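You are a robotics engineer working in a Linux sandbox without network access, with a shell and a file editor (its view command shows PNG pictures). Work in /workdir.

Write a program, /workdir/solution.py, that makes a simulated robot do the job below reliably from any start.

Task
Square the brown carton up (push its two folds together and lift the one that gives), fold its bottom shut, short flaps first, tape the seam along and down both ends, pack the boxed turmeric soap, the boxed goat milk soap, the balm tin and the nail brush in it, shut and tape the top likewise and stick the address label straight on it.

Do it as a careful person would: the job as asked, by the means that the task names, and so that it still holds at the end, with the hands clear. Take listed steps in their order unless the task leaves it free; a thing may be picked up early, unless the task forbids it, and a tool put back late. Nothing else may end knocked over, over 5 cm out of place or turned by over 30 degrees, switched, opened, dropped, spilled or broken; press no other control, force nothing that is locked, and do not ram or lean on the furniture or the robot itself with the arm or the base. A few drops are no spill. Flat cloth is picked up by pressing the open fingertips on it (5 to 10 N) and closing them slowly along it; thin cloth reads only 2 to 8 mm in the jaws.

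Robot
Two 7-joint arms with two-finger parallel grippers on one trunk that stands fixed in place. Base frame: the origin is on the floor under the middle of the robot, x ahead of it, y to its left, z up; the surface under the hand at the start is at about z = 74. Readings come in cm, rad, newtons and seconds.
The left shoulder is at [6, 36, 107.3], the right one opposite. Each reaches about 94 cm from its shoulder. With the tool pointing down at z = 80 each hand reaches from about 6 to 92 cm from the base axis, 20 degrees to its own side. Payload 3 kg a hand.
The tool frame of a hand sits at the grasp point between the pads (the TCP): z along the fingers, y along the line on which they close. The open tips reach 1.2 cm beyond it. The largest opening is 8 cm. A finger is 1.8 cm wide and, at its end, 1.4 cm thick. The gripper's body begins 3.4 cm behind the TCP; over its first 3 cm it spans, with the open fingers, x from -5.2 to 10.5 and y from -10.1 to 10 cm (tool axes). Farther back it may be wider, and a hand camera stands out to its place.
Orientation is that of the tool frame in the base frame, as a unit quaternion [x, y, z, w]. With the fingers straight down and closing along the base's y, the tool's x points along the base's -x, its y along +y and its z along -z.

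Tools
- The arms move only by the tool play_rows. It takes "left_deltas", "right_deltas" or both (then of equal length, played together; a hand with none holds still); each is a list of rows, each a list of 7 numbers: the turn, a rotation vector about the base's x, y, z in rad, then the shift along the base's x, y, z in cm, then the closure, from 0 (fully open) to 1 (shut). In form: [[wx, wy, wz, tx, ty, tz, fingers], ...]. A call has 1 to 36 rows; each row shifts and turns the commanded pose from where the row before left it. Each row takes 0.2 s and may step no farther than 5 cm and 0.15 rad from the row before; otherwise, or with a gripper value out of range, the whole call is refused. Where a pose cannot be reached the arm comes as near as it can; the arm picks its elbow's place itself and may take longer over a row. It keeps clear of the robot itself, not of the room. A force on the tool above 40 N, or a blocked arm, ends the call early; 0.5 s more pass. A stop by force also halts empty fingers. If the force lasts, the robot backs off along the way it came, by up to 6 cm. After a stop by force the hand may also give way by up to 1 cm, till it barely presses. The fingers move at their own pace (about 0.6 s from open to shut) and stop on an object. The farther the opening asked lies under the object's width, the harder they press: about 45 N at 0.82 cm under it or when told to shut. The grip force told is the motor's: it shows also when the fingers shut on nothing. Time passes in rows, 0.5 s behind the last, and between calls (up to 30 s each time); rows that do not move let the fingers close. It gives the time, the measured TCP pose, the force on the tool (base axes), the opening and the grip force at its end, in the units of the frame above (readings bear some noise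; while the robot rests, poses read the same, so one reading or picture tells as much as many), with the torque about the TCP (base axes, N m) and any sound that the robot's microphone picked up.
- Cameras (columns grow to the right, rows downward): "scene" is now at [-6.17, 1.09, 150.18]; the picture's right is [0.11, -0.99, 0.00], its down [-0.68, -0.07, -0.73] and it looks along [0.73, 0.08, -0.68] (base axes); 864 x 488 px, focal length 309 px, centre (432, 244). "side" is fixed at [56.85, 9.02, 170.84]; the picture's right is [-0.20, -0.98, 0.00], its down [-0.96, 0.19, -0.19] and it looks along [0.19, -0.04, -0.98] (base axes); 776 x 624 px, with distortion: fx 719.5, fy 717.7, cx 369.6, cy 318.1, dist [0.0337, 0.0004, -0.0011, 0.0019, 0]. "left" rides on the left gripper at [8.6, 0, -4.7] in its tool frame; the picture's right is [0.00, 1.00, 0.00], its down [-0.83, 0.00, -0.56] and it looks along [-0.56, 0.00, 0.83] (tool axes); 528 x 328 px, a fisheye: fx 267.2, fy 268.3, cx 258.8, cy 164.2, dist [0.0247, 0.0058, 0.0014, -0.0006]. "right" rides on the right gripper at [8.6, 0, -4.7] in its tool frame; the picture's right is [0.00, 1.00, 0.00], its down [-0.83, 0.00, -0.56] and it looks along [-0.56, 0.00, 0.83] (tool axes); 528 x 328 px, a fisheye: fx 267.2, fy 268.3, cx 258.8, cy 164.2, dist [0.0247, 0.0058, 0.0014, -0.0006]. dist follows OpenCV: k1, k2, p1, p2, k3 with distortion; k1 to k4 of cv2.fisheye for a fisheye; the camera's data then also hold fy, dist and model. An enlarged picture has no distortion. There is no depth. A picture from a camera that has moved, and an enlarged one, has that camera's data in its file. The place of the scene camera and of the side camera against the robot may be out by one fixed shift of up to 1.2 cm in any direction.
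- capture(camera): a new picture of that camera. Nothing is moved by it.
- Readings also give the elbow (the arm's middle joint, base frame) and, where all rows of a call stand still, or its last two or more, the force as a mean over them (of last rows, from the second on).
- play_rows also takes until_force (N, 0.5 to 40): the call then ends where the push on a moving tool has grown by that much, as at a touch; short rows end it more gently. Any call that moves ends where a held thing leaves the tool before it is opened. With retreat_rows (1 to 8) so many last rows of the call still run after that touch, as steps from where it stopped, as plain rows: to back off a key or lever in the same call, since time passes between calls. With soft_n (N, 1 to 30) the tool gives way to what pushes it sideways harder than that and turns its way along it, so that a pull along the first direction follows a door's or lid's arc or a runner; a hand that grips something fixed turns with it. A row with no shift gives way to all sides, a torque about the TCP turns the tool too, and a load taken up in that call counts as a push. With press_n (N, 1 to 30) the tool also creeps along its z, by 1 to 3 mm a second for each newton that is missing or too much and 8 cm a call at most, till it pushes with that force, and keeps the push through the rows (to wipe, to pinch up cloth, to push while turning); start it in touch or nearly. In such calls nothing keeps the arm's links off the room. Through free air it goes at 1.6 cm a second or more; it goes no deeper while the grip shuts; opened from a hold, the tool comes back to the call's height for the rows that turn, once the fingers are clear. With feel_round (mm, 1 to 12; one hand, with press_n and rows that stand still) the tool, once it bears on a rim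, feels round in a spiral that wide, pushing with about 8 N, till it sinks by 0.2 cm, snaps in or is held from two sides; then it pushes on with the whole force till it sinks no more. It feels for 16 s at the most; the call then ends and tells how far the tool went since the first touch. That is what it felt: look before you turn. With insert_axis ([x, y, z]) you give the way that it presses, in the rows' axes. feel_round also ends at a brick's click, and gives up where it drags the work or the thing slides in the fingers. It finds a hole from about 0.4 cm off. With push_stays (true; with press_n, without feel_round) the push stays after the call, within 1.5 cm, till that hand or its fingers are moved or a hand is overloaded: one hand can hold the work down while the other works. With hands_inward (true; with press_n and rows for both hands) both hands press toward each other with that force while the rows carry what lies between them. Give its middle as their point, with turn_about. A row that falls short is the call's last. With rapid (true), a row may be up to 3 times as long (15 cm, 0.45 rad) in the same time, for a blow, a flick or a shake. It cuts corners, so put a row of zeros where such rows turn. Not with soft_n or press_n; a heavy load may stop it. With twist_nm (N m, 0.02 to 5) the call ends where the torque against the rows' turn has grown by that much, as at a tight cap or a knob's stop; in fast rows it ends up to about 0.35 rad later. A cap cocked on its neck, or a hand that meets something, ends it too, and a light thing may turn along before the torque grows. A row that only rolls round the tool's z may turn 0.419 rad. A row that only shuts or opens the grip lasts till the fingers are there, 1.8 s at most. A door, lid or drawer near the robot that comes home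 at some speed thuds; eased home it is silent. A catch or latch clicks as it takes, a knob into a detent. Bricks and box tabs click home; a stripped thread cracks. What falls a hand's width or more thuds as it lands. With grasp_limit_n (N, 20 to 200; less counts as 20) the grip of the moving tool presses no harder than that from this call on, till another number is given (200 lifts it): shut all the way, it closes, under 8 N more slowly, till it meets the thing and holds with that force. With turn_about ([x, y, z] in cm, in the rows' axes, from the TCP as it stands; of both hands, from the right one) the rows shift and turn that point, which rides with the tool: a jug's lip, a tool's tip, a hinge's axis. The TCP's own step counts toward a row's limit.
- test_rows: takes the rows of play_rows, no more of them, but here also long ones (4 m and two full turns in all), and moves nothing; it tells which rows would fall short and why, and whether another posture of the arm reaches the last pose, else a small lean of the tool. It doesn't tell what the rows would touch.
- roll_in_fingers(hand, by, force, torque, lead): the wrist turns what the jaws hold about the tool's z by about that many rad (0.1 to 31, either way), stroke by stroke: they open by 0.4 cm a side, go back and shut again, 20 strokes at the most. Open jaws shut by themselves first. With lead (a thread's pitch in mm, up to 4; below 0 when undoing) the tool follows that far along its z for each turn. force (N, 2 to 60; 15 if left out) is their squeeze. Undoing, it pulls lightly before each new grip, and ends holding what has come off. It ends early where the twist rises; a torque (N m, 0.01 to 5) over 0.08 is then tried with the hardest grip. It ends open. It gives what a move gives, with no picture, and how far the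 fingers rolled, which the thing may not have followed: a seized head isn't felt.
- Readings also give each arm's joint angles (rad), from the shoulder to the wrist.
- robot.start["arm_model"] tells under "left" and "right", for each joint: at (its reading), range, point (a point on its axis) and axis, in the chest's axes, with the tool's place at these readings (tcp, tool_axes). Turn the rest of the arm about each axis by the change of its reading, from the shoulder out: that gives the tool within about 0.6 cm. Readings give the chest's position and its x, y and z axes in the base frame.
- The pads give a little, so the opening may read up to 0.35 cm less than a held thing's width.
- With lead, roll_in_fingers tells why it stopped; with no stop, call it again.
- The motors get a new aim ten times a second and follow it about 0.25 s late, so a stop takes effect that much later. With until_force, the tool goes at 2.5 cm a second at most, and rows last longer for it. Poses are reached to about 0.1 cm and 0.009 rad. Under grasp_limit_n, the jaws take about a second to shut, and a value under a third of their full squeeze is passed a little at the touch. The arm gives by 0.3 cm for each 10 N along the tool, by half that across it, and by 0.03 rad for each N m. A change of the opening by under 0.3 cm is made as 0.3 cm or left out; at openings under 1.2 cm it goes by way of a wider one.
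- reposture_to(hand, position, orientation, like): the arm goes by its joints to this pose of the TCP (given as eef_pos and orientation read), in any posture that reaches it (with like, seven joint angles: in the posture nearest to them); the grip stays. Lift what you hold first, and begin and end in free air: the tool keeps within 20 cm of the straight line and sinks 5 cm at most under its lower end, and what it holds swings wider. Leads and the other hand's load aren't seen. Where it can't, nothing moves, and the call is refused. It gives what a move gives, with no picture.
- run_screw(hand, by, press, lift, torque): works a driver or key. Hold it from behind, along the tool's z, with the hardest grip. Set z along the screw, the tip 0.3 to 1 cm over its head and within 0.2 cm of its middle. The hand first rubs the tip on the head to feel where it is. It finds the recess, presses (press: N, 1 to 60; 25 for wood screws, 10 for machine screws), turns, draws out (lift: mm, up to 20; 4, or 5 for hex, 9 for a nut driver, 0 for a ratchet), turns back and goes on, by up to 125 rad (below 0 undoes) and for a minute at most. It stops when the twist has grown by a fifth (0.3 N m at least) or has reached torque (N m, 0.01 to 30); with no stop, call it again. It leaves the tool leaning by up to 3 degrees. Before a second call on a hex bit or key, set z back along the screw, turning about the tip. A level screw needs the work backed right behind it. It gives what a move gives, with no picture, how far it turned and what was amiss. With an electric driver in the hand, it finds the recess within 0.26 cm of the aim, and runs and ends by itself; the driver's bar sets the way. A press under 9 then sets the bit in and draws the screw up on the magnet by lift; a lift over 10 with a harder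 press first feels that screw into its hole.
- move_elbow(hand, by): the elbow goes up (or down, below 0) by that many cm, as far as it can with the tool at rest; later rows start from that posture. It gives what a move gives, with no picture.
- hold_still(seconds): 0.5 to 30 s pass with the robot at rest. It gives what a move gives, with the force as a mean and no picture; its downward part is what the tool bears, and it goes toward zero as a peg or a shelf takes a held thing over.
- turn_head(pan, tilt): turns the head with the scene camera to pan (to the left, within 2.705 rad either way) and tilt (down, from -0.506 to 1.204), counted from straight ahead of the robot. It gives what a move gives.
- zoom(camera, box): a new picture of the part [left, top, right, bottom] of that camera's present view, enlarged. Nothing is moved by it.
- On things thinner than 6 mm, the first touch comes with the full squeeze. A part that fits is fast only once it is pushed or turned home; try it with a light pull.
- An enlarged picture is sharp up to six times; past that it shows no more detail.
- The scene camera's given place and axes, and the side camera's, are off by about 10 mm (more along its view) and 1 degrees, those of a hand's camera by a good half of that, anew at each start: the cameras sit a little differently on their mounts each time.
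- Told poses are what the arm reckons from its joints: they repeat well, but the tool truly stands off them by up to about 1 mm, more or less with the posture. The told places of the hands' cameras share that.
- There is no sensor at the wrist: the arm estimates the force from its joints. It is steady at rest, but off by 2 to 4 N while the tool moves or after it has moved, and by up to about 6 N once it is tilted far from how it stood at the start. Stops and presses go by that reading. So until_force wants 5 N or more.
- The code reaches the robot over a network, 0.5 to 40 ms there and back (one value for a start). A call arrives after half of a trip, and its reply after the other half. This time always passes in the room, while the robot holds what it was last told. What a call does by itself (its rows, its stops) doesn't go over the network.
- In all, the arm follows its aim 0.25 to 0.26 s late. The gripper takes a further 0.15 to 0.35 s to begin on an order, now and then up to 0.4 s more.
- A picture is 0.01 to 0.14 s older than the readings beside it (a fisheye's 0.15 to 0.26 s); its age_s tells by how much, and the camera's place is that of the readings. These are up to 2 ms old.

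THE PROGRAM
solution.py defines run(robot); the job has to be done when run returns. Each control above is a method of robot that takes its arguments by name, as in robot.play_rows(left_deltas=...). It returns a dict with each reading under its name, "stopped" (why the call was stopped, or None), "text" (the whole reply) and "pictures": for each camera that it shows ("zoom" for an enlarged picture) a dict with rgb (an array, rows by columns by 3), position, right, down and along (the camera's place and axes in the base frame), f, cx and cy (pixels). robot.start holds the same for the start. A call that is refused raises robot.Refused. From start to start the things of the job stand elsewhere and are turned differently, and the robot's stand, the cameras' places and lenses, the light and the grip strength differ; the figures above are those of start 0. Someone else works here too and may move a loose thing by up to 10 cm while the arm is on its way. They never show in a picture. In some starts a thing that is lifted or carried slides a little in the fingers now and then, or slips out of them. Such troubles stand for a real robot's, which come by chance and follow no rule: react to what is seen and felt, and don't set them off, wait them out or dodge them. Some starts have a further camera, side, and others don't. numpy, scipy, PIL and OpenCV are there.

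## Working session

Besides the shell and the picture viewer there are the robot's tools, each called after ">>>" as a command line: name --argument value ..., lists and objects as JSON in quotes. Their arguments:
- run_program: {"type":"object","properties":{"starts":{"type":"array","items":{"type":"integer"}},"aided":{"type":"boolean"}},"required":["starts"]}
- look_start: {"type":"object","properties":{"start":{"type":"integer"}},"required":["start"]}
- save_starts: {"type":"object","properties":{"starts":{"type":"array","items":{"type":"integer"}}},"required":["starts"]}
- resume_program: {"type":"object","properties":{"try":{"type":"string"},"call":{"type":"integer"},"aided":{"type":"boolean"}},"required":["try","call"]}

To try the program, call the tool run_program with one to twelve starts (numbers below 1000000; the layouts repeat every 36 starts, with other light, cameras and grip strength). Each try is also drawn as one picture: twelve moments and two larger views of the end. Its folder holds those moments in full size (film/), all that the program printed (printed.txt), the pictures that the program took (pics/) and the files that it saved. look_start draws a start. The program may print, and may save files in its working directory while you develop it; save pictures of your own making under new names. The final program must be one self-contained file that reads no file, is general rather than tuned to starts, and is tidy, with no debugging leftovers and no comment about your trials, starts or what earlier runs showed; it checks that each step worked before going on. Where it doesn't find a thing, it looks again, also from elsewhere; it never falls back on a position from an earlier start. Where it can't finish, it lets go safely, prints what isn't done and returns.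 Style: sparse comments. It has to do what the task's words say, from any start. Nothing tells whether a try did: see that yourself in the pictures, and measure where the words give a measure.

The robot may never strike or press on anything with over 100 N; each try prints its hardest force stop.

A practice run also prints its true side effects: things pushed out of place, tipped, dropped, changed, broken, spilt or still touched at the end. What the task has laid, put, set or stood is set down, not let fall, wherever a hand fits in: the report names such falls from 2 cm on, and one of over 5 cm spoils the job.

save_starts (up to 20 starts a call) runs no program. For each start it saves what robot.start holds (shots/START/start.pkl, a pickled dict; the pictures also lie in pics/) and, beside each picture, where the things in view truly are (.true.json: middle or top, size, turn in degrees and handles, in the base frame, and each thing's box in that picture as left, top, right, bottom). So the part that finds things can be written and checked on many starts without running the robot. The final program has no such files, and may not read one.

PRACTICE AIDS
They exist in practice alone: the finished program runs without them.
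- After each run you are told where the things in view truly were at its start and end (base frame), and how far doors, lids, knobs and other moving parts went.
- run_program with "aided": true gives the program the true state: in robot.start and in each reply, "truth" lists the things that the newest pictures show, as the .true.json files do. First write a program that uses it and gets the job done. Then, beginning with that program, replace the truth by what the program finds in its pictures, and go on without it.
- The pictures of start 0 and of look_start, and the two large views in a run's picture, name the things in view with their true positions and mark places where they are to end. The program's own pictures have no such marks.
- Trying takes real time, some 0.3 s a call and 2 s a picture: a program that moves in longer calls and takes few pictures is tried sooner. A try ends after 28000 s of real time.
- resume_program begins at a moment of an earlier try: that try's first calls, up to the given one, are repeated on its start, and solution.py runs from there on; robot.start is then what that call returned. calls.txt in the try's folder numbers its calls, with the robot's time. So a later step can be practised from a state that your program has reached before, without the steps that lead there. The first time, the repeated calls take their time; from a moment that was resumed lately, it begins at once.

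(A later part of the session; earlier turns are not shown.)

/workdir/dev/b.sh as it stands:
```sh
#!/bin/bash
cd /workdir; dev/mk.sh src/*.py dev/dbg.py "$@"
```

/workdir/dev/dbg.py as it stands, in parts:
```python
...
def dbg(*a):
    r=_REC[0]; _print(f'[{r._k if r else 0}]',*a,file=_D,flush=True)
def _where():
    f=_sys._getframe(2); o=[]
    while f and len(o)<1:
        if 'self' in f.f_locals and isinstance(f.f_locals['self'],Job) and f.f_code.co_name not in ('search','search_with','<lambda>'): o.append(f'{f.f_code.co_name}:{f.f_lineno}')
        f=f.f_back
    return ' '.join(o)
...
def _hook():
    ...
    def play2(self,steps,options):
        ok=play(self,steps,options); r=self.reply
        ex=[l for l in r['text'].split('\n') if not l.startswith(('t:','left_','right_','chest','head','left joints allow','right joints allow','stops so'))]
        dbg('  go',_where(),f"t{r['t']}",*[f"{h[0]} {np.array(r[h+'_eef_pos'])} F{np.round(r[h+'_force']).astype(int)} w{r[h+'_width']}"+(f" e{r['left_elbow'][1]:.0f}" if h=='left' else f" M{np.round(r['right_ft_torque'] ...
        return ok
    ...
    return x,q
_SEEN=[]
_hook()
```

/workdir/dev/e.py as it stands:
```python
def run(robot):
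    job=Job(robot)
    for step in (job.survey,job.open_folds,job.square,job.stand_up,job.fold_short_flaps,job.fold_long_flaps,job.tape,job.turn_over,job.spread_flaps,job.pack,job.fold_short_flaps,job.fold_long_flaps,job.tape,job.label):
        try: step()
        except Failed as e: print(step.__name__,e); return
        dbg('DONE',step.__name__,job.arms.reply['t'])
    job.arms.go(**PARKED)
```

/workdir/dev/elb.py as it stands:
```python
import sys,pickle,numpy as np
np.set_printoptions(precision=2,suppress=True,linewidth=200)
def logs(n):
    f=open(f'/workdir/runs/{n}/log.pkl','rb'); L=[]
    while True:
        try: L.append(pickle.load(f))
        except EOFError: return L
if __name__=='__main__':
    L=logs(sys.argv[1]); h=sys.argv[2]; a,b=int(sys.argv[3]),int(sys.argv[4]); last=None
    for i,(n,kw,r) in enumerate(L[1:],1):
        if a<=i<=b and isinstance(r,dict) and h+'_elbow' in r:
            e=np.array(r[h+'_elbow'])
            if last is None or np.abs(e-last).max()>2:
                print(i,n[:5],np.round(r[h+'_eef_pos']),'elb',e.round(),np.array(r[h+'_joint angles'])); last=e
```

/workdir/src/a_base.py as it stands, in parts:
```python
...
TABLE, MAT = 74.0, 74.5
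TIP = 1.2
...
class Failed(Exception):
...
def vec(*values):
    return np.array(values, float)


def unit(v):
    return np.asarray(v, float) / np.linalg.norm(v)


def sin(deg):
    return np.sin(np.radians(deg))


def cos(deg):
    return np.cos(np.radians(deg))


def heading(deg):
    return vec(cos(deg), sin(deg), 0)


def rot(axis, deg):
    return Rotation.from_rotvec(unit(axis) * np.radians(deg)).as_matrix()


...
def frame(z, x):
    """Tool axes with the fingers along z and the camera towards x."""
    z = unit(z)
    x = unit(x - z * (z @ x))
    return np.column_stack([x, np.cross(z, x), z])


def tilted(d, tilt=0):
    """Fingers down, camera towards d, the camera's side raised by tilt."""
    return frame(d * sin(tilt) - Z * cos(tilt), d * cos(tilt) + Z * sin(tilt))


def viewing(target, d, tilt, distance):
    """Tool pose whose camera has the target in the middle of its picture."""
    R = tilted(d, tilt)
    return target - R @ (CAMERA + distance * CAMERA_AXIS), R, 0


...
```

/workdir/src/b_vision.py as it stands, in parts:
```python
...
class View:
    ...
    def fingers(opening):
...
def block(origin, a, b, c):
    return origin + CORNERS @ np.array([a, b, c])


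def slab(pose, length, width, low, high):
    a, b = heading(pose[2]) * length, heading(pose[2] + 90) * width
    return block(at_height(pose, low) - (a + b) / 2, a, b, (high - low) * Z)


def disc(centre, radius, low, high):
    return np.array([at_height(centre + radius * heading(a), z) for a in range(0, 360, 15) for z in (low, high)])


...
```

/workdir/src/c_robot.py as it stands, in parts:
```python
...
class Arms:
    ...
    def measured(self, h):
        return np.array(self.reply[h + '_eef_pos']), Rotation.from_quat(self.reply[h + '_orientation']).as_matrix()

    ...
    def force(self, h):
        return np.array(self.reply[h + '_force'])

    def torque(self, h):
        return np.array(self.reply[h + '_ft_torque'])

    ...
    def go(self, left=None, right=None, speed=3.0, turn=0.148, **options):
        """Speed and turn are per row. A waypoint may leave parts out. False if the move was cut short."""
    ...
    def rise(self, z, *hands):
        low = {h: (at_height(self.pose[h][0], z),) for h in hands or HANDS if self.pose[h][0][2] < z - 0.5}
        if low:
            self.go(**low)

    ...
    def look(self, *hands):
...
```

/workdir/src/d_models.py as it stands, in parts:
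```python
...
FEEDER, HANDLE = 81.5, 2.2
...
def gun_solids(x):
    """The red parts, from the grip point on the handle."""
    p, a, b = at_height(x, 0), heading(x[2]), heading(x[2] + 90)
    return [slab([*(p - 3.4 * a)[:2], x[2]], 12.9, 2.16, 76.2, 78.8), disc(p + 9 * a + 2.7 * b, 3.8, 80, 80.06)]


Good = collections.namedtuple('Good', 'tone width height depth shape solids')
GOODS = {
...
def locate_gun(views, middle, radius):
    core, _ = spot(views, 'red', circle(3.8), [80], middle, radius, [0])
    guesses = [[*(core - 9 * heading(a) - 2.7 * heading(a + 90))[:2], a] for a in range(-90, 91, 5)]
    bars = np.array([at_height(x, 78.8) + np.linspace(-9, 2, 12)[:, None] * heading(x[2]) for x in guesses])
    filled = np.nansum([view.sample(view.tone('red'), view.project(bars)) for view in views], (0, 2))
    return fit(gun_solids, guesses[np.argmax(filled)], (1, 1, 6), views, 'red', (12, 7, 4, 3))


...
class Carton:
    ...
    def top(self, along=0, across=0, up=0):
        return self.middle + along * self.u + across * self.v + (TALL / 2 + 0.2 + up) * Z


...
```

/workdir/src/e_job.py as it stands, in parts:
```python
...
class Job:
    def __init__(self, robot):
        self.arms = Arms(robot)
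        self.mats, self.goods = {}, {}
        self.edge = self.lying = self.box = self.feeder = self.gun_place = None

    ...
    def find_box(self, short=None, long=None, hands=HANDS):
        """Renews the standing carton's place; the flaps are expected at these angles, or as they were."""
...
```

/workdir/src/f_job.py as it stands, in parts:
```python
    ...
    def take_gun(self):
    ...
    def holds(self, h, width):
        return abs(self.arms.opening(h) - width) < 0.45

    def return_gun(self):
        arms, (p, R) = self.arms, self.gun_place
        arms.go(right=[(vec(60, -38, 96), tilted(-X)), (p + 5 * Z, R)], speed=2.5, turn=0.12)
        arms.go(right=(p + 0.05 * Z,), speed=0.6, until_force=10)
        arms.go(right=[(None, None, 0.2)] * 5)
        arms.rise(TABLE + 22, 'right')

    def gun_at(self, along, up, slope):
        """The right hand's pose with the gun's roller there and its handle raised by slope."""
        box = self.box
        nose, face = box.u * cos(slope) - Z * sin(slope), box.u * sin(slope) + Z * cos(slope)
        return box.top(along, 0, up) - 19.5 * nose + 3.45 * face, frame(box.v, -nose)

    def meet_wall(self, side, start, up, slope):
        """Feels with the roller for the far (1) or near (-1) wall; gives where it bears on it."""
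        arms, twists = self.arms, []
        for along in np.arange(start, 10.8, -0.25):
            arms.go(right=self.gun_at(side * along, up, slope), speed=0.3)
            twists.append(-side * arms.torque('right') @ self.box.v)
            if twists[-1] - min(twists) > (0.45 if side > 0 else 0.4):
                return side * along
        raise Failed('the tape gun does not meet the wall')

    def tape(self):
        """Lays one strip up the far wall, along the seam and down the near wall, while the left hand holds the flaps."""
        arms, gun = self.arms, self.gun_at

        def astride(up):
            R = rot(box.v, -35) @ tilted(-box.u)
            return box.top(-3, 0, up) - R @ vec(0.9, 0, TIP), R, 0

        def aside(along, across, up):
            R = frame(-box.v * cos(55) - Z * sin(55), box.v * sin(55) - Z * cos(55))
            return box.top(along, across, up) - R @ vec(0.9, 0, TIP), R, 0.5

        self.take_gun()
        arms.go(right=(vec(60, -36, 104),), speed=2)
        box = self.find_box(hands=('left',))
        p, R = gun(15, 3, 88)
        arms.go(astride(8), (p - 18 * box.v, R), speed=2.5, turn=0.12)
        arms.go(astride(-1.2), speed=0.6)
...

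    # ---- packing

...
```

View /workdir/runs/065_start21/film.png

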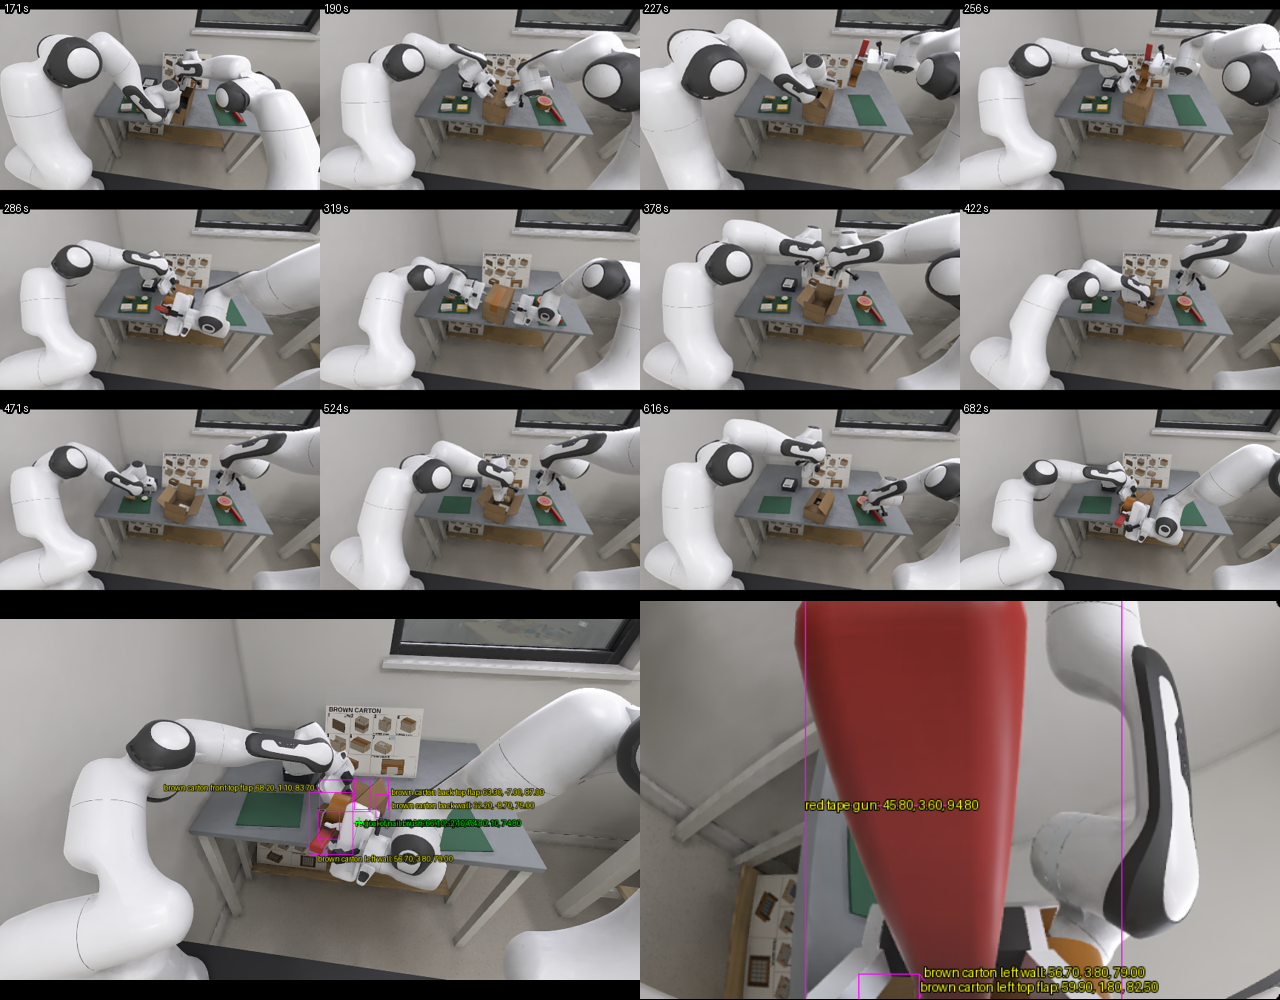

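```bash
cd /workdir && python3 - <<'E'
p='src/d_models.py'; s=open(p).read()
s=s.replace("slab([*(p - 3.4 * a)[:2], x[2]], 12.9, 2.16, 76.2, 78.8), disc(p + 9 * a + 2.7 * b, 3.8, 80, 80.06)]","slab([*(p - 4.6 * a)[:2], x[2]], 12.9, 2.16, 76.2, 78.8), disc(p + 7.8 * a + 2.7 * b, 3.8, 80, 80.06)]")
s=s.replace("(core - 9 * heading(a)","(core - 7.8 * heading(a)").replace("np.linspace(-9, 2, 12)","np.linspace(-10, 1, 12)")
s=s.replace('''Good = collections''','''def held_handle(slip, p, R):
    """The gun's handle in a hand, slid along the tool's x and z and turned about its y."""
    corners = block(vec(-1.85, -1.08, -1.3), 12.9 * X, 2.16 * Y, 2.6 * Z)
    return [p + (corners @ rot(Y, slip[2]).T + vec(slip[0], 0, slip[1])) @ R.T]


Good = collections''')
open(p,'w').write(s)
p='src/f_job.py'; s=open(p).read()
a=s.index("    def return_gun(self):"); b=s.index("    # ---- packing")
s=s[:a]+'''    def return_gun(self):
        arms, (p, R) = self.arms, self.gun_place
        arms.go(right=[(vec(60, -38, 100), tilted(-X)), (p + 10 * Z, R)], speed=2.5)
        arms.go(right=(p + 2 * Z,), speed=1.5)
        arms.go(right=(p + 0.05 * Z,), speed=0.5, until_force=10)
        arms.go(right=[(None, None, 0.2)] * 5)
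        arms.rise(TABLE + 22, 'right')

    def fetch_gun(self):
        """Brings the gun upright beside the carton and sees how it sits in the fingers."""
        arms = self.arms
        for _ in range(4):
            self.slip = np.zeros(3)
            self.take_gun()
            p, R = self.gun_at(15, 7, 90)
            arms.go(right=[(vec(64, -36, 102),), (p - 16 * self.box.v, R)], speed=2.5)
            self.find_box(hands=('left',))
            p, R = arms.measured('right')
            arms.go(viewing(p + 4 * Z, unit(self.box.v - self.box.u), -40, 26))
            views = arms.look('left')
            self.slip, share = best_fit(lambda x: held_handle(x, p, R), ([0, 0, 0], [-1, 0, 0], [0, 0, 15]), (1, 1, 10), views, 'red')
            if self.holds('right', HANDLE) and share > 0.5 and (np.abs(self.slip) < (1.2, 0.8, 9)).all():
                return
            self.return_gun()
        raise Failed('the tape gun does not stay in the fingers')

    def gun_at(self, along, up, slope):
        """The right hand's pose with the gun's roller there and its handle raised by slope."""
        box = self.box
        nose, face = box.u * cos(slope) - Z * sin(slope), box.u * sin(slope) + Z * cos(slope)
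        R = frame(box.v, -nose) @ rot(Y, -self.slip[2])
        return box.top(along, 0, up) - 18.3 * nose + 3.45 * face - R @ vec(self.slip[0], 0, self.slip[1]), R

    def meet_wall(self, side, start, up, slope):
        """Feels with the roller for the far (1) or near (-1) wall; gives where it bears on it."""
        arms, twists = self.arms, []
        for along in np.arange(start, start - 2.6, -0.25):
            arms.go(right=self.gun_at(side * along, up, slope), speed=0.3)
            twists.append(-side * arms.torque('right') @ self.box.v)
            if twists[-1] - min(twists) > 0.4:
                return side * along
        raise Failed('the tape gun does not meet the wall')

    def roll(self, path, up, idle):
        """Rolls along the seam and keeps the push near 10 N; gives the height that it has come to."""
        for along, slope in path:
            self.arms.go(right=self.gun_at(along, up, slope), speed=0.7)
            up += np.clip(0.02 * (self.arms.force('right')[2] - idle - 10), -0.2, 0.3)
        return up

    def tape(self):
        """Lays one strip up the far wall, along the seam and down the near wall, while the left hand holds the flaps."""
        arms, gun = self.arms, self.gun_at
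        self.fetch_gun()
        box = self.box

        def astride(up):
            R = rot(box.v, -35) @ tilted(-box.u)
            return box.top(-3, 0, up) - R @ vec(0.9, 0, TIP), R, 0

        def aside(along, across, up):
            R = frame(-box.v * cos(55) - Z * sin(55), box.v * sin(55) - Z * cos(55))
            return box.top(along, across, up) - R @ vec(0.9, 0, TIP), R, 0.5

        arms.go(astride(8))
        arms.go(astride(-1.2), speed=0.6)
        arms.go(right=[gun(15.5, 5, 90), gun(15, -5, 94)], speed=1.5)
        arms.heard.clear()
        idle = arms.force('right')[2]
        far = self.meet_wall(1, 13.7, -5, 94)
        arms.go(right=gun(far, -1, 94), speed=0.4)
        arms.go(right=[gun(far, -0.2, 94), gun(far - 0.2, 0.5, 94), gun(far - 0.7, 1, 92)], speed=0.3)
        up = self.roll(((10.9, 91), (10.6, 90), (10.2, 90), (9, 89), (6.5, 88)), 1.15, idle)
        arms.go(astride(2), speed=0.7)
        arms.go([(astride(4)[0] + 6 * box.v - box.u,), aside(-2, 11, 4), aside(0, 5.8, 1.5)])
        arms.go(aside(0, 5.8, -0.8), speed=0.5)
        up = self.roll(((5.5, 87), (2, 82), (-2, 76), (-6, 68), (-9.5, 61)), up, idle) - 0.75
        corner = ((-10.8, 0.8, 62), (-11.9, 1, 58), (-12.8, 0.3, 45), (-13.3, -1, 28))
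        arms.go(right=[gun(along, up + height, slope) for along, height, slope in corner], speed=0.6, turn=0.08)
        near = self.meet_wall(-1, 13, -1, 28)
        for up, slope in ((-4, 28), (-7, 28), (-7, 40), (-7, 44), (-7, 47), (-7, 50), (-7, 53)):
            arms.go(right=gun(near - 0.3 * (slope > 28), up, slope), speed=0.5, turn=0.06)
            if 'snap' in arms.heard:
                break
        arms.go(right=gun(-16, up + 1, slope), speed=0.6)
        p, R = gun(-16, -2, slope)
        arms.go([aside(0, 7, 3), aside(-3, 16, 10)], (p - 14 * box.v + 5 * box.u, R), speed=2)
        self.return_gun()
        if not {'rip', 'snap'} <= arms.heard or min(self.find_box(long=90).long_flaps) < 75:
            raise Failed('the tape does not hold the flaps')

'''+s[b:]
open(p,'w').write(s)
p='src/e_job.py'; s=open(p).read()
s=s.replace("self.gun_place = None","self.gun_place = self.slip = None")
open(p,'w').write(s)
p='dev/dbg.py'; s=open(p).read()
s=s.replace("'tape' in _where() or 'meet' in _where()","any(k in _where() for k in ('tape','meet','roll','_gun'))")
s=s.replace("_SEEN=[]\n","""_bf=best_fit
def best_fit(*a,**k):
    x,q=_bf(*a,**k); s=_sys._getframe(1).f_locals.get('self')
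    if isinstance(s,Job):
        t=_T.get('red tape gun'); p,R=s.arms.measured('right')
        dbg('FIT slip',x,'%.2f'%q,*(['TRUE handle',R.T@(np.array(t['handles'][0])-p),'centre',R.T@(np.array(t['centre'])-p)] if t else []))
    return x,q
_SEEN=[]
""")
open(p,'w').write(s)
E
dev/b.sh dev/e.py
```

```text
(no output)
```

>>> run_program --starts '[21,8]' --aided true

```text
start 21: the program ran to its end; ended at 226 s after 137 calls; force stops 8, the hardest at 56 N; side effects: none; picture: runs/066_start21/film.png
truly, at the start (base frame, cm): brown carton middle [69.4, 2.1, 74.2], turned -90.0 degrees; boxed turmeric soap middle [63.3, 23.2, 75.8], turned -83.0 degrees; brown carton inside top [65.2, 2.1, 81.8], turned -90.0 degrees; boxed goat milk soap middle [62.3, 35.2, 75.8], turned -78.0 degrees; balm tin middle [73.3, 23.6, 75.8], turned -85.0 degrees; nail brush middle [72.7, 35.6, 75.9], turned -91.0 degrees; address label middle [87.8, 22.9, 81.5], turned -95.0 degrees; brown carton back wall middle [69.3, -12.9, 75.1], turned to 178.0 degrees (shut 90.0, open 0.0); brown carton back bottom flap middle [60.7, -12.8, 75.1], turned to 0.0 degrees (shut 90.0, open 0.0); brown carton back top flap middle [78.0, -12.9, 75.1], turned to 0.0 degrees (shut 90.0, open 0.0); goods mat middle [67.9, 29.7, 74.2], turned -85.0 degrees; brown carton front bottom flap middle [60.8, 2.1, 74.2], turned to 0.0 degrees (shut 90.0, open 0.0); red tape gun middle [72.5, -40.5, 77.4], turned 17.0 degrees; brown carton front top flap middle [78.0, 2.1, 74.2], turned to 0.0 degrees (shut 90.0, open 0.0); brown carton left wall middle [69.4, 5.6, 74.8], turned to 2.0 degrees (shut 90.0, open 0.0); brown carton left bottom flap middle [61.2, 5.6, 74.8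], turned to 0.0 degrees (shut 90.0, open 0.0)
truly, at the end (base frame, cm): brown carton middle [64.7, 4.8, 86.4], turned 156.0 degrees; boxed turmeric soap middle [63.3, 23.2, 75.8], turned -83.0 degrees; brown carton inside top [61.6, -2.3, 90.6], turned 156.0 degrees; boxed goat milk soap middle [62.3, 35.2, 75.8], turned -78.0 degrees; balm tin middle [73.3, 23.6, 75.8], turned -85.0 degrees; nail brush middle [72.7, 35.6, 75.9], turned -91.0 degrees; address label middle [87.8, 22.9, 81.5], turned -95.0 degrees; brown carton back bottom flap middle [58.5, -9.2, 95.0], turned to 1.3 degrees (shut 90.0, open 0.0); brown carton front bottom flap middle [64.7, 4.7, 95.0], turned to 1.1 degrees (shut 90.0, open 0.0); brown carton left bottom flap middle [69.6, -5.8, 93.8], turned to 38.8 degrees (shut 90.0, open 0.0); brown carton right bottom flap middle [51.5, 2.2, 94.6], turned to 1.4 degrees (shut 90.0, open 0.0); brown carton back wall middle [58.5, -9.3, 86.4], turned to 90.0 degrees (shut 90.0, open 0.0); brown carton left wall middle [71.8, -6.8, 86.4], turned to 90.0 degrees (shut 90.0, open 0.0); brown carton right wall middle [51.4, 2.2, 86.4], turned to 90.0 degrees (shut 90.0, open 0.0); brown carton back top flap middle [58.5, -9.3, 77.8], turned to 0.3 degrees (shut 90.0, open 0.0); brown carton front top flap middle [64.7, 4.7, 77.8], turned to 1.3 degrees (shut 90.0, open 0.0)
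truly, parts that move: brown carton back wall turns from 90 (shut) to 0 (open) degrees: 178 at the start, 45.2 to 178 on the way, 90 at the end; brown carton back bottom flap turns from 90 (shut) to 0 (open) degrees: 0 at the start, -1.9 to 3.4 on the way, 1.3 at the end; brown carton back top flap turns from 90 (shut) to 0 (open) degrees: 0 at the start, 0 to 1.5 on the way, 0.3 at the end; brown carton front bottom flap turns from 90 (shut) to 0 (open) degrees: 0 at the start, -0.1 to 3.6 on the way, 1.1 at the end; brown carton front top flap turns from 90 (shut) to 0 (open) degrees: 0 at the start, -0.4 to 1.6 on the way, 1.3 at the end; brown carton left wall turns from 90 (shut) to 0 (open) degrees: 2 at the start, 2 to 134.8 on the way, 90 at the end; brown carton left bottom flap turns from 90 (shut) to 0 (open) degrees: 0 at the start, 0 to 72.7 on the way, 38.8 at the end; brown carton left top flap turns from 90 (shut) to 0 (open) degrees: 0 at the start, 0 to 0 on the way, 0 at the end
[137] fold_long_flaps the long flaps do not fold

start 8: the program ran to its end; ended at 773 s after 435 calls; force stops 0; side effects: none; picture: runs/066_start8/film.png
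truly, at the start (base frame, cm): brown carton middle [71.9, 2.9, 74.2], turned -82.0 degrees; boxed turmeric soap middle [62.2, 24.1, 75.8], turned -96.0 degrees; brown carton inside top [67.7, 2.3, 81.9], turned -82.0 degrees; boxed goat milk soap middle [63.9, 35.9, 75.8], turned -91.0 degrees; balm tin middle [72.0, 22.1, 75.8], turned -98.0 degrees; nail brush middle [74.2, 33.9, 75.9], turned -104.0 degrees; address label middle [86.3, 23.6, 81.5], turned -95.0 degrees; brown carton back bottom flap middle [65.6, -13.2, 75.1], turned to 0.0 degrees (shut 90.0, open 0.0); brown carton back wall middle [74.1, -11.9, 75.1], turned to 178.0 degrees (shut 90.0, open 0.0); brown carton front bottom flap middle [63.4, 1.6, 74.2], turned to 0.0 degrees (shut 90.0, open 0.0); red tape gun middle [74.0, -33.4, 77.4], turned 5.0 degrees; brown carton left bottom flap middle [63.2, 5.2, 74.8], turned to 0.0 degrees (shut 90.0, open 0.0); tape mat middle [74.7, -32.8, 74.2], turned -95.0 degrees; brown carton back top flap middle [82.6, -10.7, 75.1], turned to 0.0 degrees (shut 90.0, open 0.0); brown carton left wall middle [71.4, 6.4, 74.8], turned to 2.0 degrees (shut 90.0, open 0.0); brown carton front top flap middle [80.4, 4.2, 74.2], turned to 0.0 degrees (shut 90.0, open 0.0)
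truly, at the end (base frame, cm): brown carton middle [68.1, 2.9, 79.0], turned -18.0 degrees; boxed turmeric soap middle [65.0, -7.2, 75.7], turned -108.0 degrees; brown carton inside top [65.7, -4.4, 74.8], turned -18.0 degrees; boxed goat milk soap middle [64.9, -7.1, 78.3], turned -107.0 degrees; balm tin middle [67.2, 0.1, 75.7], turned -70.0 degrees; nail brush middle [65.3, -5.8, 81.0], turned -109.0 degrees; address label middle [67.0, -0.9, 84.0], turned -108.0 degrees; goods mat middle [68.2, 29.3, 74.2], turned -98.0 degrees; red tape gun middle [74.1, -33.3, 77.4], turned 5.0 degrees; brown carton back top flap middle [64.6, -8.2, 83.8], turned to 90.3 degrees (shut 90.0, open 0.0); brown carton back wall middle [63.4, -11.8, 79.0], turned to 90.5 degrees (shut 90.0, open 0.0); tape mat middle [74.7, -32.8, 74.2], turned -95.0 degrees; brown carton left top flap middle [58.7, -2.2, 83.3], turned to 91.2 degrees (shut 90.0, open 0.0); brown carton right top flap middle [72.8, -6.8, 83.3], turned to 91.1 degrees (shut 90.0, open 0.0); brown carton back bottom flap middle [64.6, -8.2, 74.2], turned to 90.1 degrees (shut 90.0, open 0.0); brown carton front top flap middle [66.9, -0.8, 83.8], turned to 90.4 degrees (shut 90.0, open 0.0)
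truly, parts that move: brown carton back bottom flap turns from 90 (shut) to 0 (open) degrees: 0 at the start, -1.9 to 90.5 on the way, 90.1 at the end; brown carton back wall turns from 90 (shut) to 0 (open) degrees: 178 at the start, 45 to 178 on the way, 90.5 at the end; brown carton front bottom flap turns from 90 (shut) to 0 (open) degrees: 0 at the start, 0 to 90.5 on the way, 90.1 at the end; brown carton left bottom flap turns from 90 (shut) to 0 (open) degrees: 0 at the start, 0 to 158.1 on the way, 89.8 at the end; brown carton back top flap turns from 90 (shut) to 0 (open) degrees: 0 at the start, -95.3 to 90.4 on the way, 90.3 at the end; brown carton left wall turns from 90 (shut) to 0 (open) degrees: 2 at the start, 2 to 135 on the way, 89.5 at the end; brown carton front top flap turns from 90 (shut) to 0 (open) degrees: 0 at the start, -95.9 to 90.4 on the way, 90.4 at the end; brown carton left top flap turns from 90 (shut) to 0 (open) degrees: 0 at the start, -17.8 to 155.3 on the way, 91.2 at the end
```

```bash
cd /workdir; awk -F'[][]' '$2>78 && $2<112' runs/066_start21/dbg.txt | cut -c1-330; python3 dev/elb.py 066_start21 right 78 100
```

```text
[79]   go find_box:601 t131.3 l [ 68.28   4.41 107.24] F[-1 -1  0] w0.0 e31 r [ 62.88 -12.29 107.26] F[ 2 -1  0] w0.0
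[82] SEE find_box:601 standing [ 65.82  -3.82 -17.65  92.06  -0.16  -0.18   2.15   1.21] 0.86 | TRUE mid [65.75 -3.9  86.4 ] front [68.4, 3.3, 86.4] yaw 162.0 tilt 90 th 87.6 kB0 kT-0 fB0 fT0 lB0 rB0
[82] DONE stand_up 132.3
[83]   go fold_short_flaps:795 t134.6 l [ 64.86  19.63 107.38] F[0 1 1] w0.0 e36 r [ 76.63  -7.14 100.97] F[ 1 -1  0] w0.0
[84]   go fold_short_flaps:796 t140.3 r [69.96 -4.91 94.91] F[1 0 4] w0.0
[86]   go fold_short_flaps:798 t142.9 r [ 69.93  -4.94 103.38] F[ 3  0 -2] w0.0
[87]   go fold_short_flaps:795 t144.8 l [ 64.84  19.61 107.38] F[ 1 -1  0] w0.0 e36 r [ 55.15  -0.32 101.08] F[ 1 -1  1] w0.0
[88]   go fold_short_flaps:796 t150.5 r [61.82 -2.41 94.96] F[ 0 -1  6] w0.0
[90]   go fold_short_flaps:798 t153.2 r [ 61.8   -2.49 103.34] F[ 1 -1 -2] w0.0
[91]   go find_box:601 t155.2 l [ 68.49   4.6  107.33] F[ 2  0 -2] w0.0 e31 r [ 63.21 -12.18 107.24] F[ 2 -1 -1] w0.0
[94] SEE find_box:601 standing [ 64.19  -3.47 -18.45  91.79  37.08  39.83   0.76   1.05] 0.74 | TRUE mid [64.15 -3.55 86.4 ] front [66.7, 3.7, 86.4] yaw 162.0 tilt 90 th 88.2 kB0 kT1 fB0 fT0 lB36 rB2
[95]   go circle_round:782 t159.7 l [ 51.1    0.95 100.75] F[ 1 -1  0] w7.96 e31 r [ 77.15  -7.69 102.13] F[ 0 -1 -1] w8.01
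[96]   go fold_short_flaps:803 t161.2 l [51.14  0.94 98.25] F[-2 -1  0] w7.96 e31 r [77.14 -7.66 99.58] F[ 1 -1  0] w8.01
[97]   go fold_short_flaps:805 t164.5 l [52.73  0.23 94.53] F[ 1 -3  5] w7.96 e31 r [75.99 -7.17 94.07] F[ 0 -1  4] w8.01 >> stopped in row 15 (left hand): the force on the tool passed its limit at 52 N (the readings are from after the stop); the commanded pose is now the measured one
[99]   go fold_short_flaps:807 t170.1 l [52.73  0.02 94.56] F[ 0 -1  6] w7.96 e31 r [76.11 -7.29 93.33] F[2 0 1] w7.97 >> stopped in row 3 (left hand): the force on the tool passed its limit at 48 N (the readings are from after the stop); the commanded pose is now the measured one
[100]   go circle_round:782 t172.1 l [ 59.71  11.75 105.34] F[ 0 -1 -4] w7.96 e34 r [ 68.48 -18.6  105.2 ] F[ 3  2 -2] w8.01
[101]   go find_box:601 t173.9 l [ 66.87   4.94 107.18] F[ 2 -1 -3] w0.0 e32 r [ 61.3  -11.79 107.12] F[ 0 -2 -1] w0.0
[104] SEE find_box:601 standing [ 61.76  -3.95 -24.18  89.78  78.58  85.15   0.77   0.6 ] 0.78 | TRUE mid [61.7  -4.05 86.4 ] front [64.8, 3.0, 86.4] yaw 156.0 tilt 90 th 90.1 kB0 kT1 fB-0 fT-0 lB39 rB1
[104] DONE fold_short_flaps 174.9
[106]   go fold_long_flaps:821 t178.4 l [ 67.14  13.26 102.22] F[ 0  0 -2] w4.76 e42 r [ 52.5  -19.42 102.17] F[ 0 -2  0] w4.78
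[108]   go fold_long_flaps:823 t181.8 l [64.09  6.41 96.75] F[ 0  1 -3] w4.76 e35 r [ 55.61 -12.68  96.59] F[ 0 -2  0] w4.78
[109]   go fold_long_flaps:825 t184.1 l [63.96  5.4  96.92] F[ 2  2 -2] w4.76 e34 r [ 56.88 -11.31  96.51] F[-3 -4  0] w4.78 >> stopped in row 9 (right hand): the force on the tool passed its limit at 43 N (the readings are from after the stop); the commanded pose is now the measured one
[111]   go fold_long_flaps:827 t189.7 l [64.15  5.68 96.06] F[ 2  2 -4] w4.76 e34 r [ 57.2  -11.23  95.5 ] F[-1 -6  0] w4.78 >> stopped in row 4 (right hand): the force on the tool passed its limit at 56 N (the readings are from after the stop); the commanded pose is now the measured one
78 play_ [ 63. -11. 105.] elb [ 20. -29. 136.] [ 0.51  0.24 -0.11  1.8   0.03  1.1   0.7 ]
83 play_ [ 77.  -7. 101.] elb [ 32. -26. 124.] [ 0.37  0.79  0.04  1.04 -0.03  1.31 -0.86]
84 play_ [70. -5. 95.] elb [ 29. -25. 128.] [ 0.44  0.62  0.01  1.49 -0.01  1.03 -0.8 ]
87 play_ [ 55.  -0. 101.] elb [ 19. -27. 136.] [ 0.54  0.23  0.09  1.92 -0.03  0.98 -0.62]
88 play_ [62. -2. 95.] elb [ 24. -26. 132.] [ 0.48  0.44  0.07  1.78 -0.03  0.92 -0.71]
90 play_ [ 62.  -2. 103.] elb [ 22. -27. 134.] [ 0.47  0.34  0.08  1.71 -0.03  1.09 -0.7 ]
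91 play_ [ 63. -12. 107.] elb [ 20. -31. 136.] [ 0.36  0.21  0.04  1.78 -0.01  1.14 -0.87]
95 play_ [ 77.  -8. 102.] elb [ 32. -25. 123.] [ 0.39  0.81 -0.02  0.99  0.01  1.35 -0.88]
100 play_ [ 68. -19. 105.] elb [ 23. -31. 135.] [ 0.29  0.32 -0.02  1.69  0.    1.13 -0.98]
```

View /workdir/runs/066_start8/film.png

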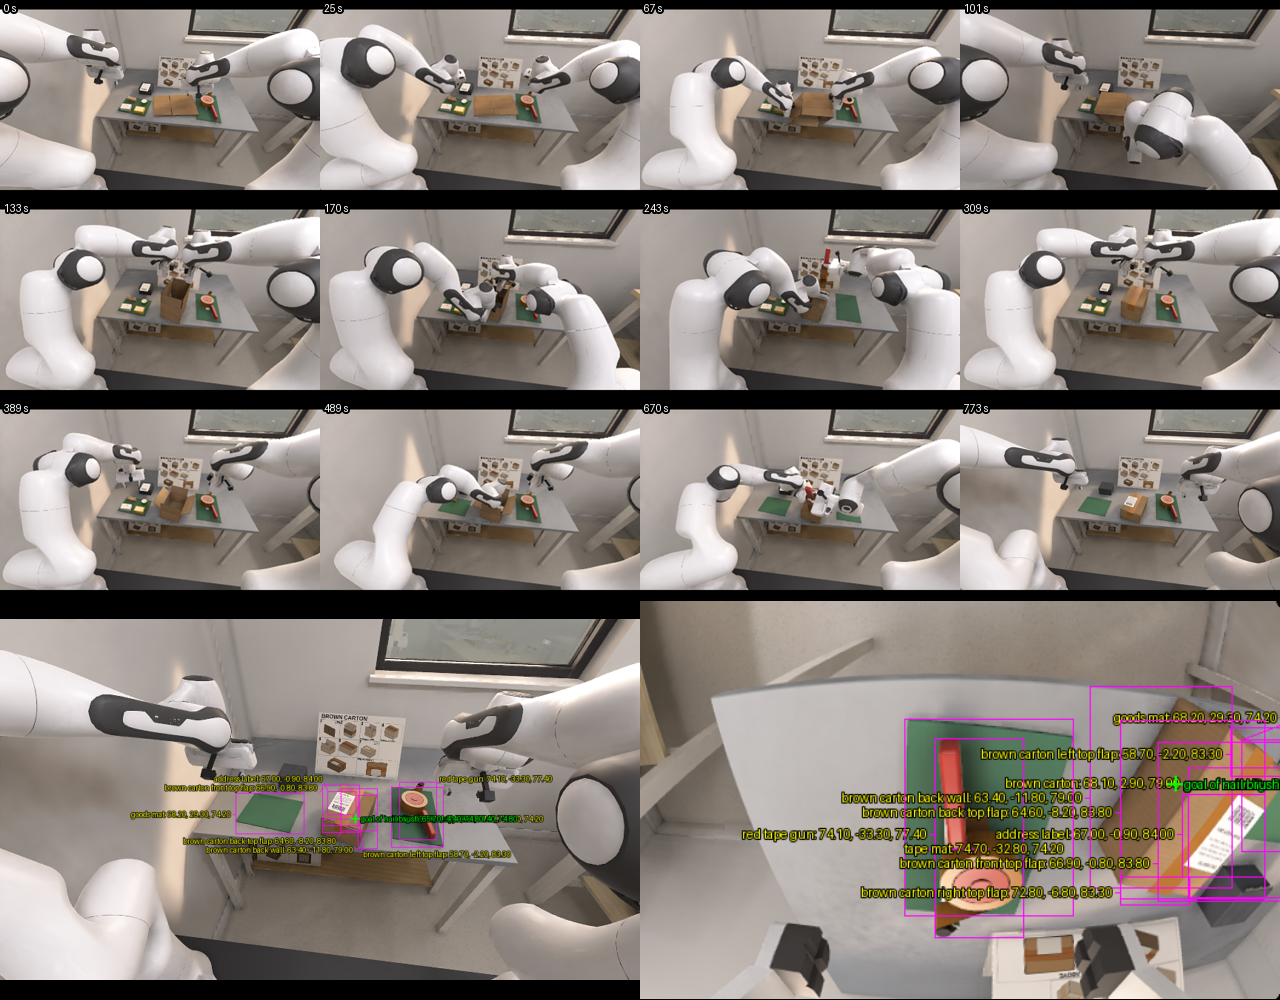

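```bash
cd /workdir && grep -E "FIT slip|go roll|>> [^h]|snap|DONE" runs/066_start8/dbg.txt | cut -c1-175; awk -F'[][]' '$2>405' runs/066_start8/dbg.txt | cut -c1-170;  ls runs/066_start8/pics | grep png | tail -9
```

```text
[11]   go survey:615 t13.9 l [69.67 17.04 92.71] F[1 0 0] w8.01 e32 r [ 76.65 -20.94  92.91] F[ 1 -1 -2] w8.01 >> right hand out of reach, approached as far as the arm can: ro
[30] DONE survey 31.3
[59] DONE open_folds 74.8
[70] DONE square 111.6
[82] DONE stand_up 133.7
[104] DONE fold_short_flaps 177.2
[115] DONE fold_long_flaps 197.2
[131] FIT slip [-0.26  0.28  0.61] 0.76 TRUE handle [ 5.16 -0.02  0.1 ] centre [-4.15  1.69  0.11]
[145]   go roll:960 t246.3 r [ 80.29  -9.12 111.11] F[ 0 -5 -5] w2.21 M[ 0.5  0.5 -0. ]
[146]   go roll:960 t247.1 r [ 79.67  -8.95 110.94] F[-1 -3 -5] w2.21 M[ 0.6  0.4 -0.3]
[147]   go roll:960 t247.8 r [ 79.29  -8.75 110.84] F[ 0 -2 -5] w2.21 M[ 0.8  0.4 -0.2]
[148]   go roll:960 t248.9 r [ 77.84  -8.38 110.89] F[ 1 -6  1] w2.21 M[ 0.8  0.5 -0.1] >> heard: rip
[149]   go roll:960 t250.4 r [ 75.14  -7.59 110.94] F[ 1 -3  1] w2.21 M[ 0.9  0.3 -0.2] >> heard: rip
[153]   go roll:960 t259.4 r [ 73.94  -7.16 110.98] F[ 0 -4  4] w2.21 M[ 0.7  0.4 -0.2]
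[154]   go roll:960 t261.5 r [ 69.01  -5.66 111.11] F[ 0 -5  3] w2.21 M[ 0.6  0.4 -0.2] >> heard: rip
[155]   go roll:960 t263.9 r [ 63.34  -3.84 111.05] F[ 0 -3  5] w2.21 M[ 0.5  0.2 -0.3] >> heard: rip
[156]   go roll:960 t266.4 r [ 57.09  -1.82 110.67] F[ 0 -3  1] w2.21 M[ 0.7  0.  -0.3] >> heard: rip
[157]   go roll:960 t268.9 r [ 51.49  -0.04 110.  ] F[-2 -4  3] w2.18 M[ 0.6  0.1 -0.2] >> heard: rip
[171]   go tape:1000 t292.6 l [ 68.39  11.67 102.96] F[0 0 1] w4.0 e43 r [ 43.55 -12.25 106.36] F[-1 -3 -6] w2.21 M[ 0.7  0.6 -0.1] >> heard: snap
[180] DONE tape 308.9
[196] DONE turn_over 349.2
[210] DONE spread_flaps 378.6
[213]   go find_label:1076 t386.0 l [ 78.16  25.92 101.3 ] F[0 2 1] w8.01 e32 >> left hand out of reach, approached as far as the arm can: row 9 (row 9: the arm is stretched; 
[306] DONE pack 532.8
[328] DONE fold_short_flaps 576.2
[340] DONE fold_long_flaps 599.0
[356] FIT slip [-0.2   0.29  0.81] 0.75 TRUE handle [5.13 0.01 0.15] centre [-4.27  1.78  0.19]
[369]   go roll:960 t647.7 r [ 79.43  -9.34 103.72] F[ 0 -3 -6] w2.21 M[ 0.7  0.4 -0.1]
[370]   go roll:960 t648.4 r [ 78.88  -9.13 103.54] F[-2 -3 -5] w2.21 M[ 0.6  0.5 -0.1]
[371]   go roll:960 t649.1 r [ 78.48  -8.93 103.52] F[ 0 -4 -1] w2.21 M[ 0.8  0.5 -0. ] >> heard: snap, rip
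[372]   go roll:960 t650.2 r [ 77.06  -8.55 103.57] F[ 0 -3  0] w2.21 M[ 1.1  0.5 -0.2] >> heard: rip
[373]   go roll:960 t651.8 r [ 74.43  -7.66 103.62] F[ 1 -3  5] w2.21 M[ 0.7  0.6 -0.1] >> heard: rip
[377]   go roll:960 t660.9 r [ 73.17  -7.31 103.68] F[ 0 -4  6] w2.21 M[ 0.8  0.6 -0.3]
[378]   go roll:960 t663.0 r [ 68.27  -5.69 103.79] F[-1 -2  5] w2.21 M[ 0.7  0.4 -0.3] >> heard: rip
[379]   go roll:960 t665.3 r [ 62.63  -3.88 103.78] F[ 1 -3  4] w2.21 M[ 0.6  0.2 -0.1] >> heard: rip
[380]   go roll:960 t667.8 r [ 56.33  -1.93 103.37] F[ 0 -4  1] w2.21 M[ 0.6  0.  -0.1] >> heard: rip, rip
[381]   go roll:960 t670.1 r [ 50.92  -0.12 102.73] F[-1 -4  1] w2.21 M[ 0.5 -0.  -0.3] >> heard: rip
[390]   go tape:1000 t686.7 l [68.24 11.6  95.54] F[-1  1  0] w4.0 e47 r [ 36.9  -10.22  93.85] F[ 0 -4 -5] w2.21 M[ 0.8  0.6 -0.1] >> heard: snap
[399] DONE tape 702.6
[401]   go find_label:1076 t707.5 l [ 77.4   12.65 101.76] F[-1  0  2] w7.98 e27 >> left hand out of reach, approached as far as the arm can: row 8 (row 8: the arm is stretche
[425]   go label:1118 t752.9 l [ 54.4   31.99 102.34] F[0 3 1] w7.98 e47 r [71.13 -2.78 87.38] F[ 0 -2 -2] w0.0 >> the left forearm leant on something, up to 22 N stopped in r
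[434] DONE label 768.6
[406]   go label:1100 t718.3 l [81.6  24.07 83.53] F[0 4 1] w1.56 e29
[407]   go label:1101 t719.5 l [81.82 24.15 83.96] F[2 3 2] w0.03 e29
[408]   go label:1102 t720.2 l [81.8  24.15 83.95] F[2 3 3] w0.03 e29
[409]   go label:1103 t725.1 l [75.7 24.6 96.2] F[0 1 0] w0.03 e30
[412]   go find_box:601 t728.5 r [ 63.21 -12.93 102.87] F[ 0 -1 -4] w0.0
[414] SEE find_box:601 standing [ 65.93  -4.59 -18.06  89.58  60.32  67.95  84.27  88.81] 0.81 | TRUE in [65.9, -4.5, 74.8] yaw -18.0 th 89.5 kB90 kT90 fT90 lB90 lT91 rT9
[415]   go label:1107 t732.9 l [65.21 -0.24 98.65] F[0 2 0] w0.03 e19 r [ 69.22 -20.43  98.02] F[ 2 -1 -1] w0.0
[419]   go label:1110 t738.9 l [62.83  0.5  86.79] F[0 2 1] w0.03 e17
[420]   go label:1111 t741.0 r [71.26 -2.87 88.74] F[ 0 -1 -1] w0.0
[421]   go label:1112 t743.1 r [71.21 -2.8  85.68] F[-4 -4  9] w0.0
[422]   go label:1115 t744.4 l [63.52  0.2  87.54] F[0 3 0] w2.03 e17
[423]   go label:1116 t747.5 l [58.72  1.8  88.02] F[0 3 1] w2.03 e18
[424]   go label:1117 t749.0 l [57.62 10.61 94.87] F[0 2 2] w2.03 e26
[425]   go label:1118 t752.9 l [ 54.4   31.99 102.34] F[0 3 1] w7.98 e47 r [71.13 -2.78 87.38] F[ 0 -2 -2] w0.0 >> the left forearm leant on something, up to 22 N stopped
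[426]   go label:1120 t754.8 r [67.1  -0.91 86.36] F[2 1 0] w0.0
[427]   go label:1121 t758.0 r [67.14 -0.95 87.85] F[ 0 -1 -2] w0.0
[428]   go label:1120 t759.6 r [63.52  0.26 86.4 ] F[ 2 -1  0] w0.0
[429]   go label:1121 t762.8 r [63.53  0.23 87.86] F[ 2  0 -1] w0.0
[430]   go label:1122 t764.1 r [63.58  0.23 99.03] F[ 0 -1  0] w0.0
[431]   go find_box:601 t767.6 l [ 68.72   3.8  102.91] F[0 1 1] w0.0 e36 r [ 63.25 -12.98 102.86] F[-1 -1 -1] w0.0
[434] SEE find_box:601 standing [ 65.78  -4.49 -17.99  89.76  62.03  62.56  78.64  87.93] 0.88 | TRUE mid [65.75 -4.45 79.  ] front [68.1, 2.9, 79.0] yaw -18.0 tilt 90 th
[434] DONE label 768.6
[435]   go  t772.6 l [ 53.96  36.07 104.  ] F[0 1 1] w7.96 e48 r [ 54.03 -36.04 103.84] F[ 0  0 -1] w8.01
444_left.png
445_right.png
450_left.png
458_left.png
461_right.png
464_left.png
465_right.png
481_left.png
482_right.png
```

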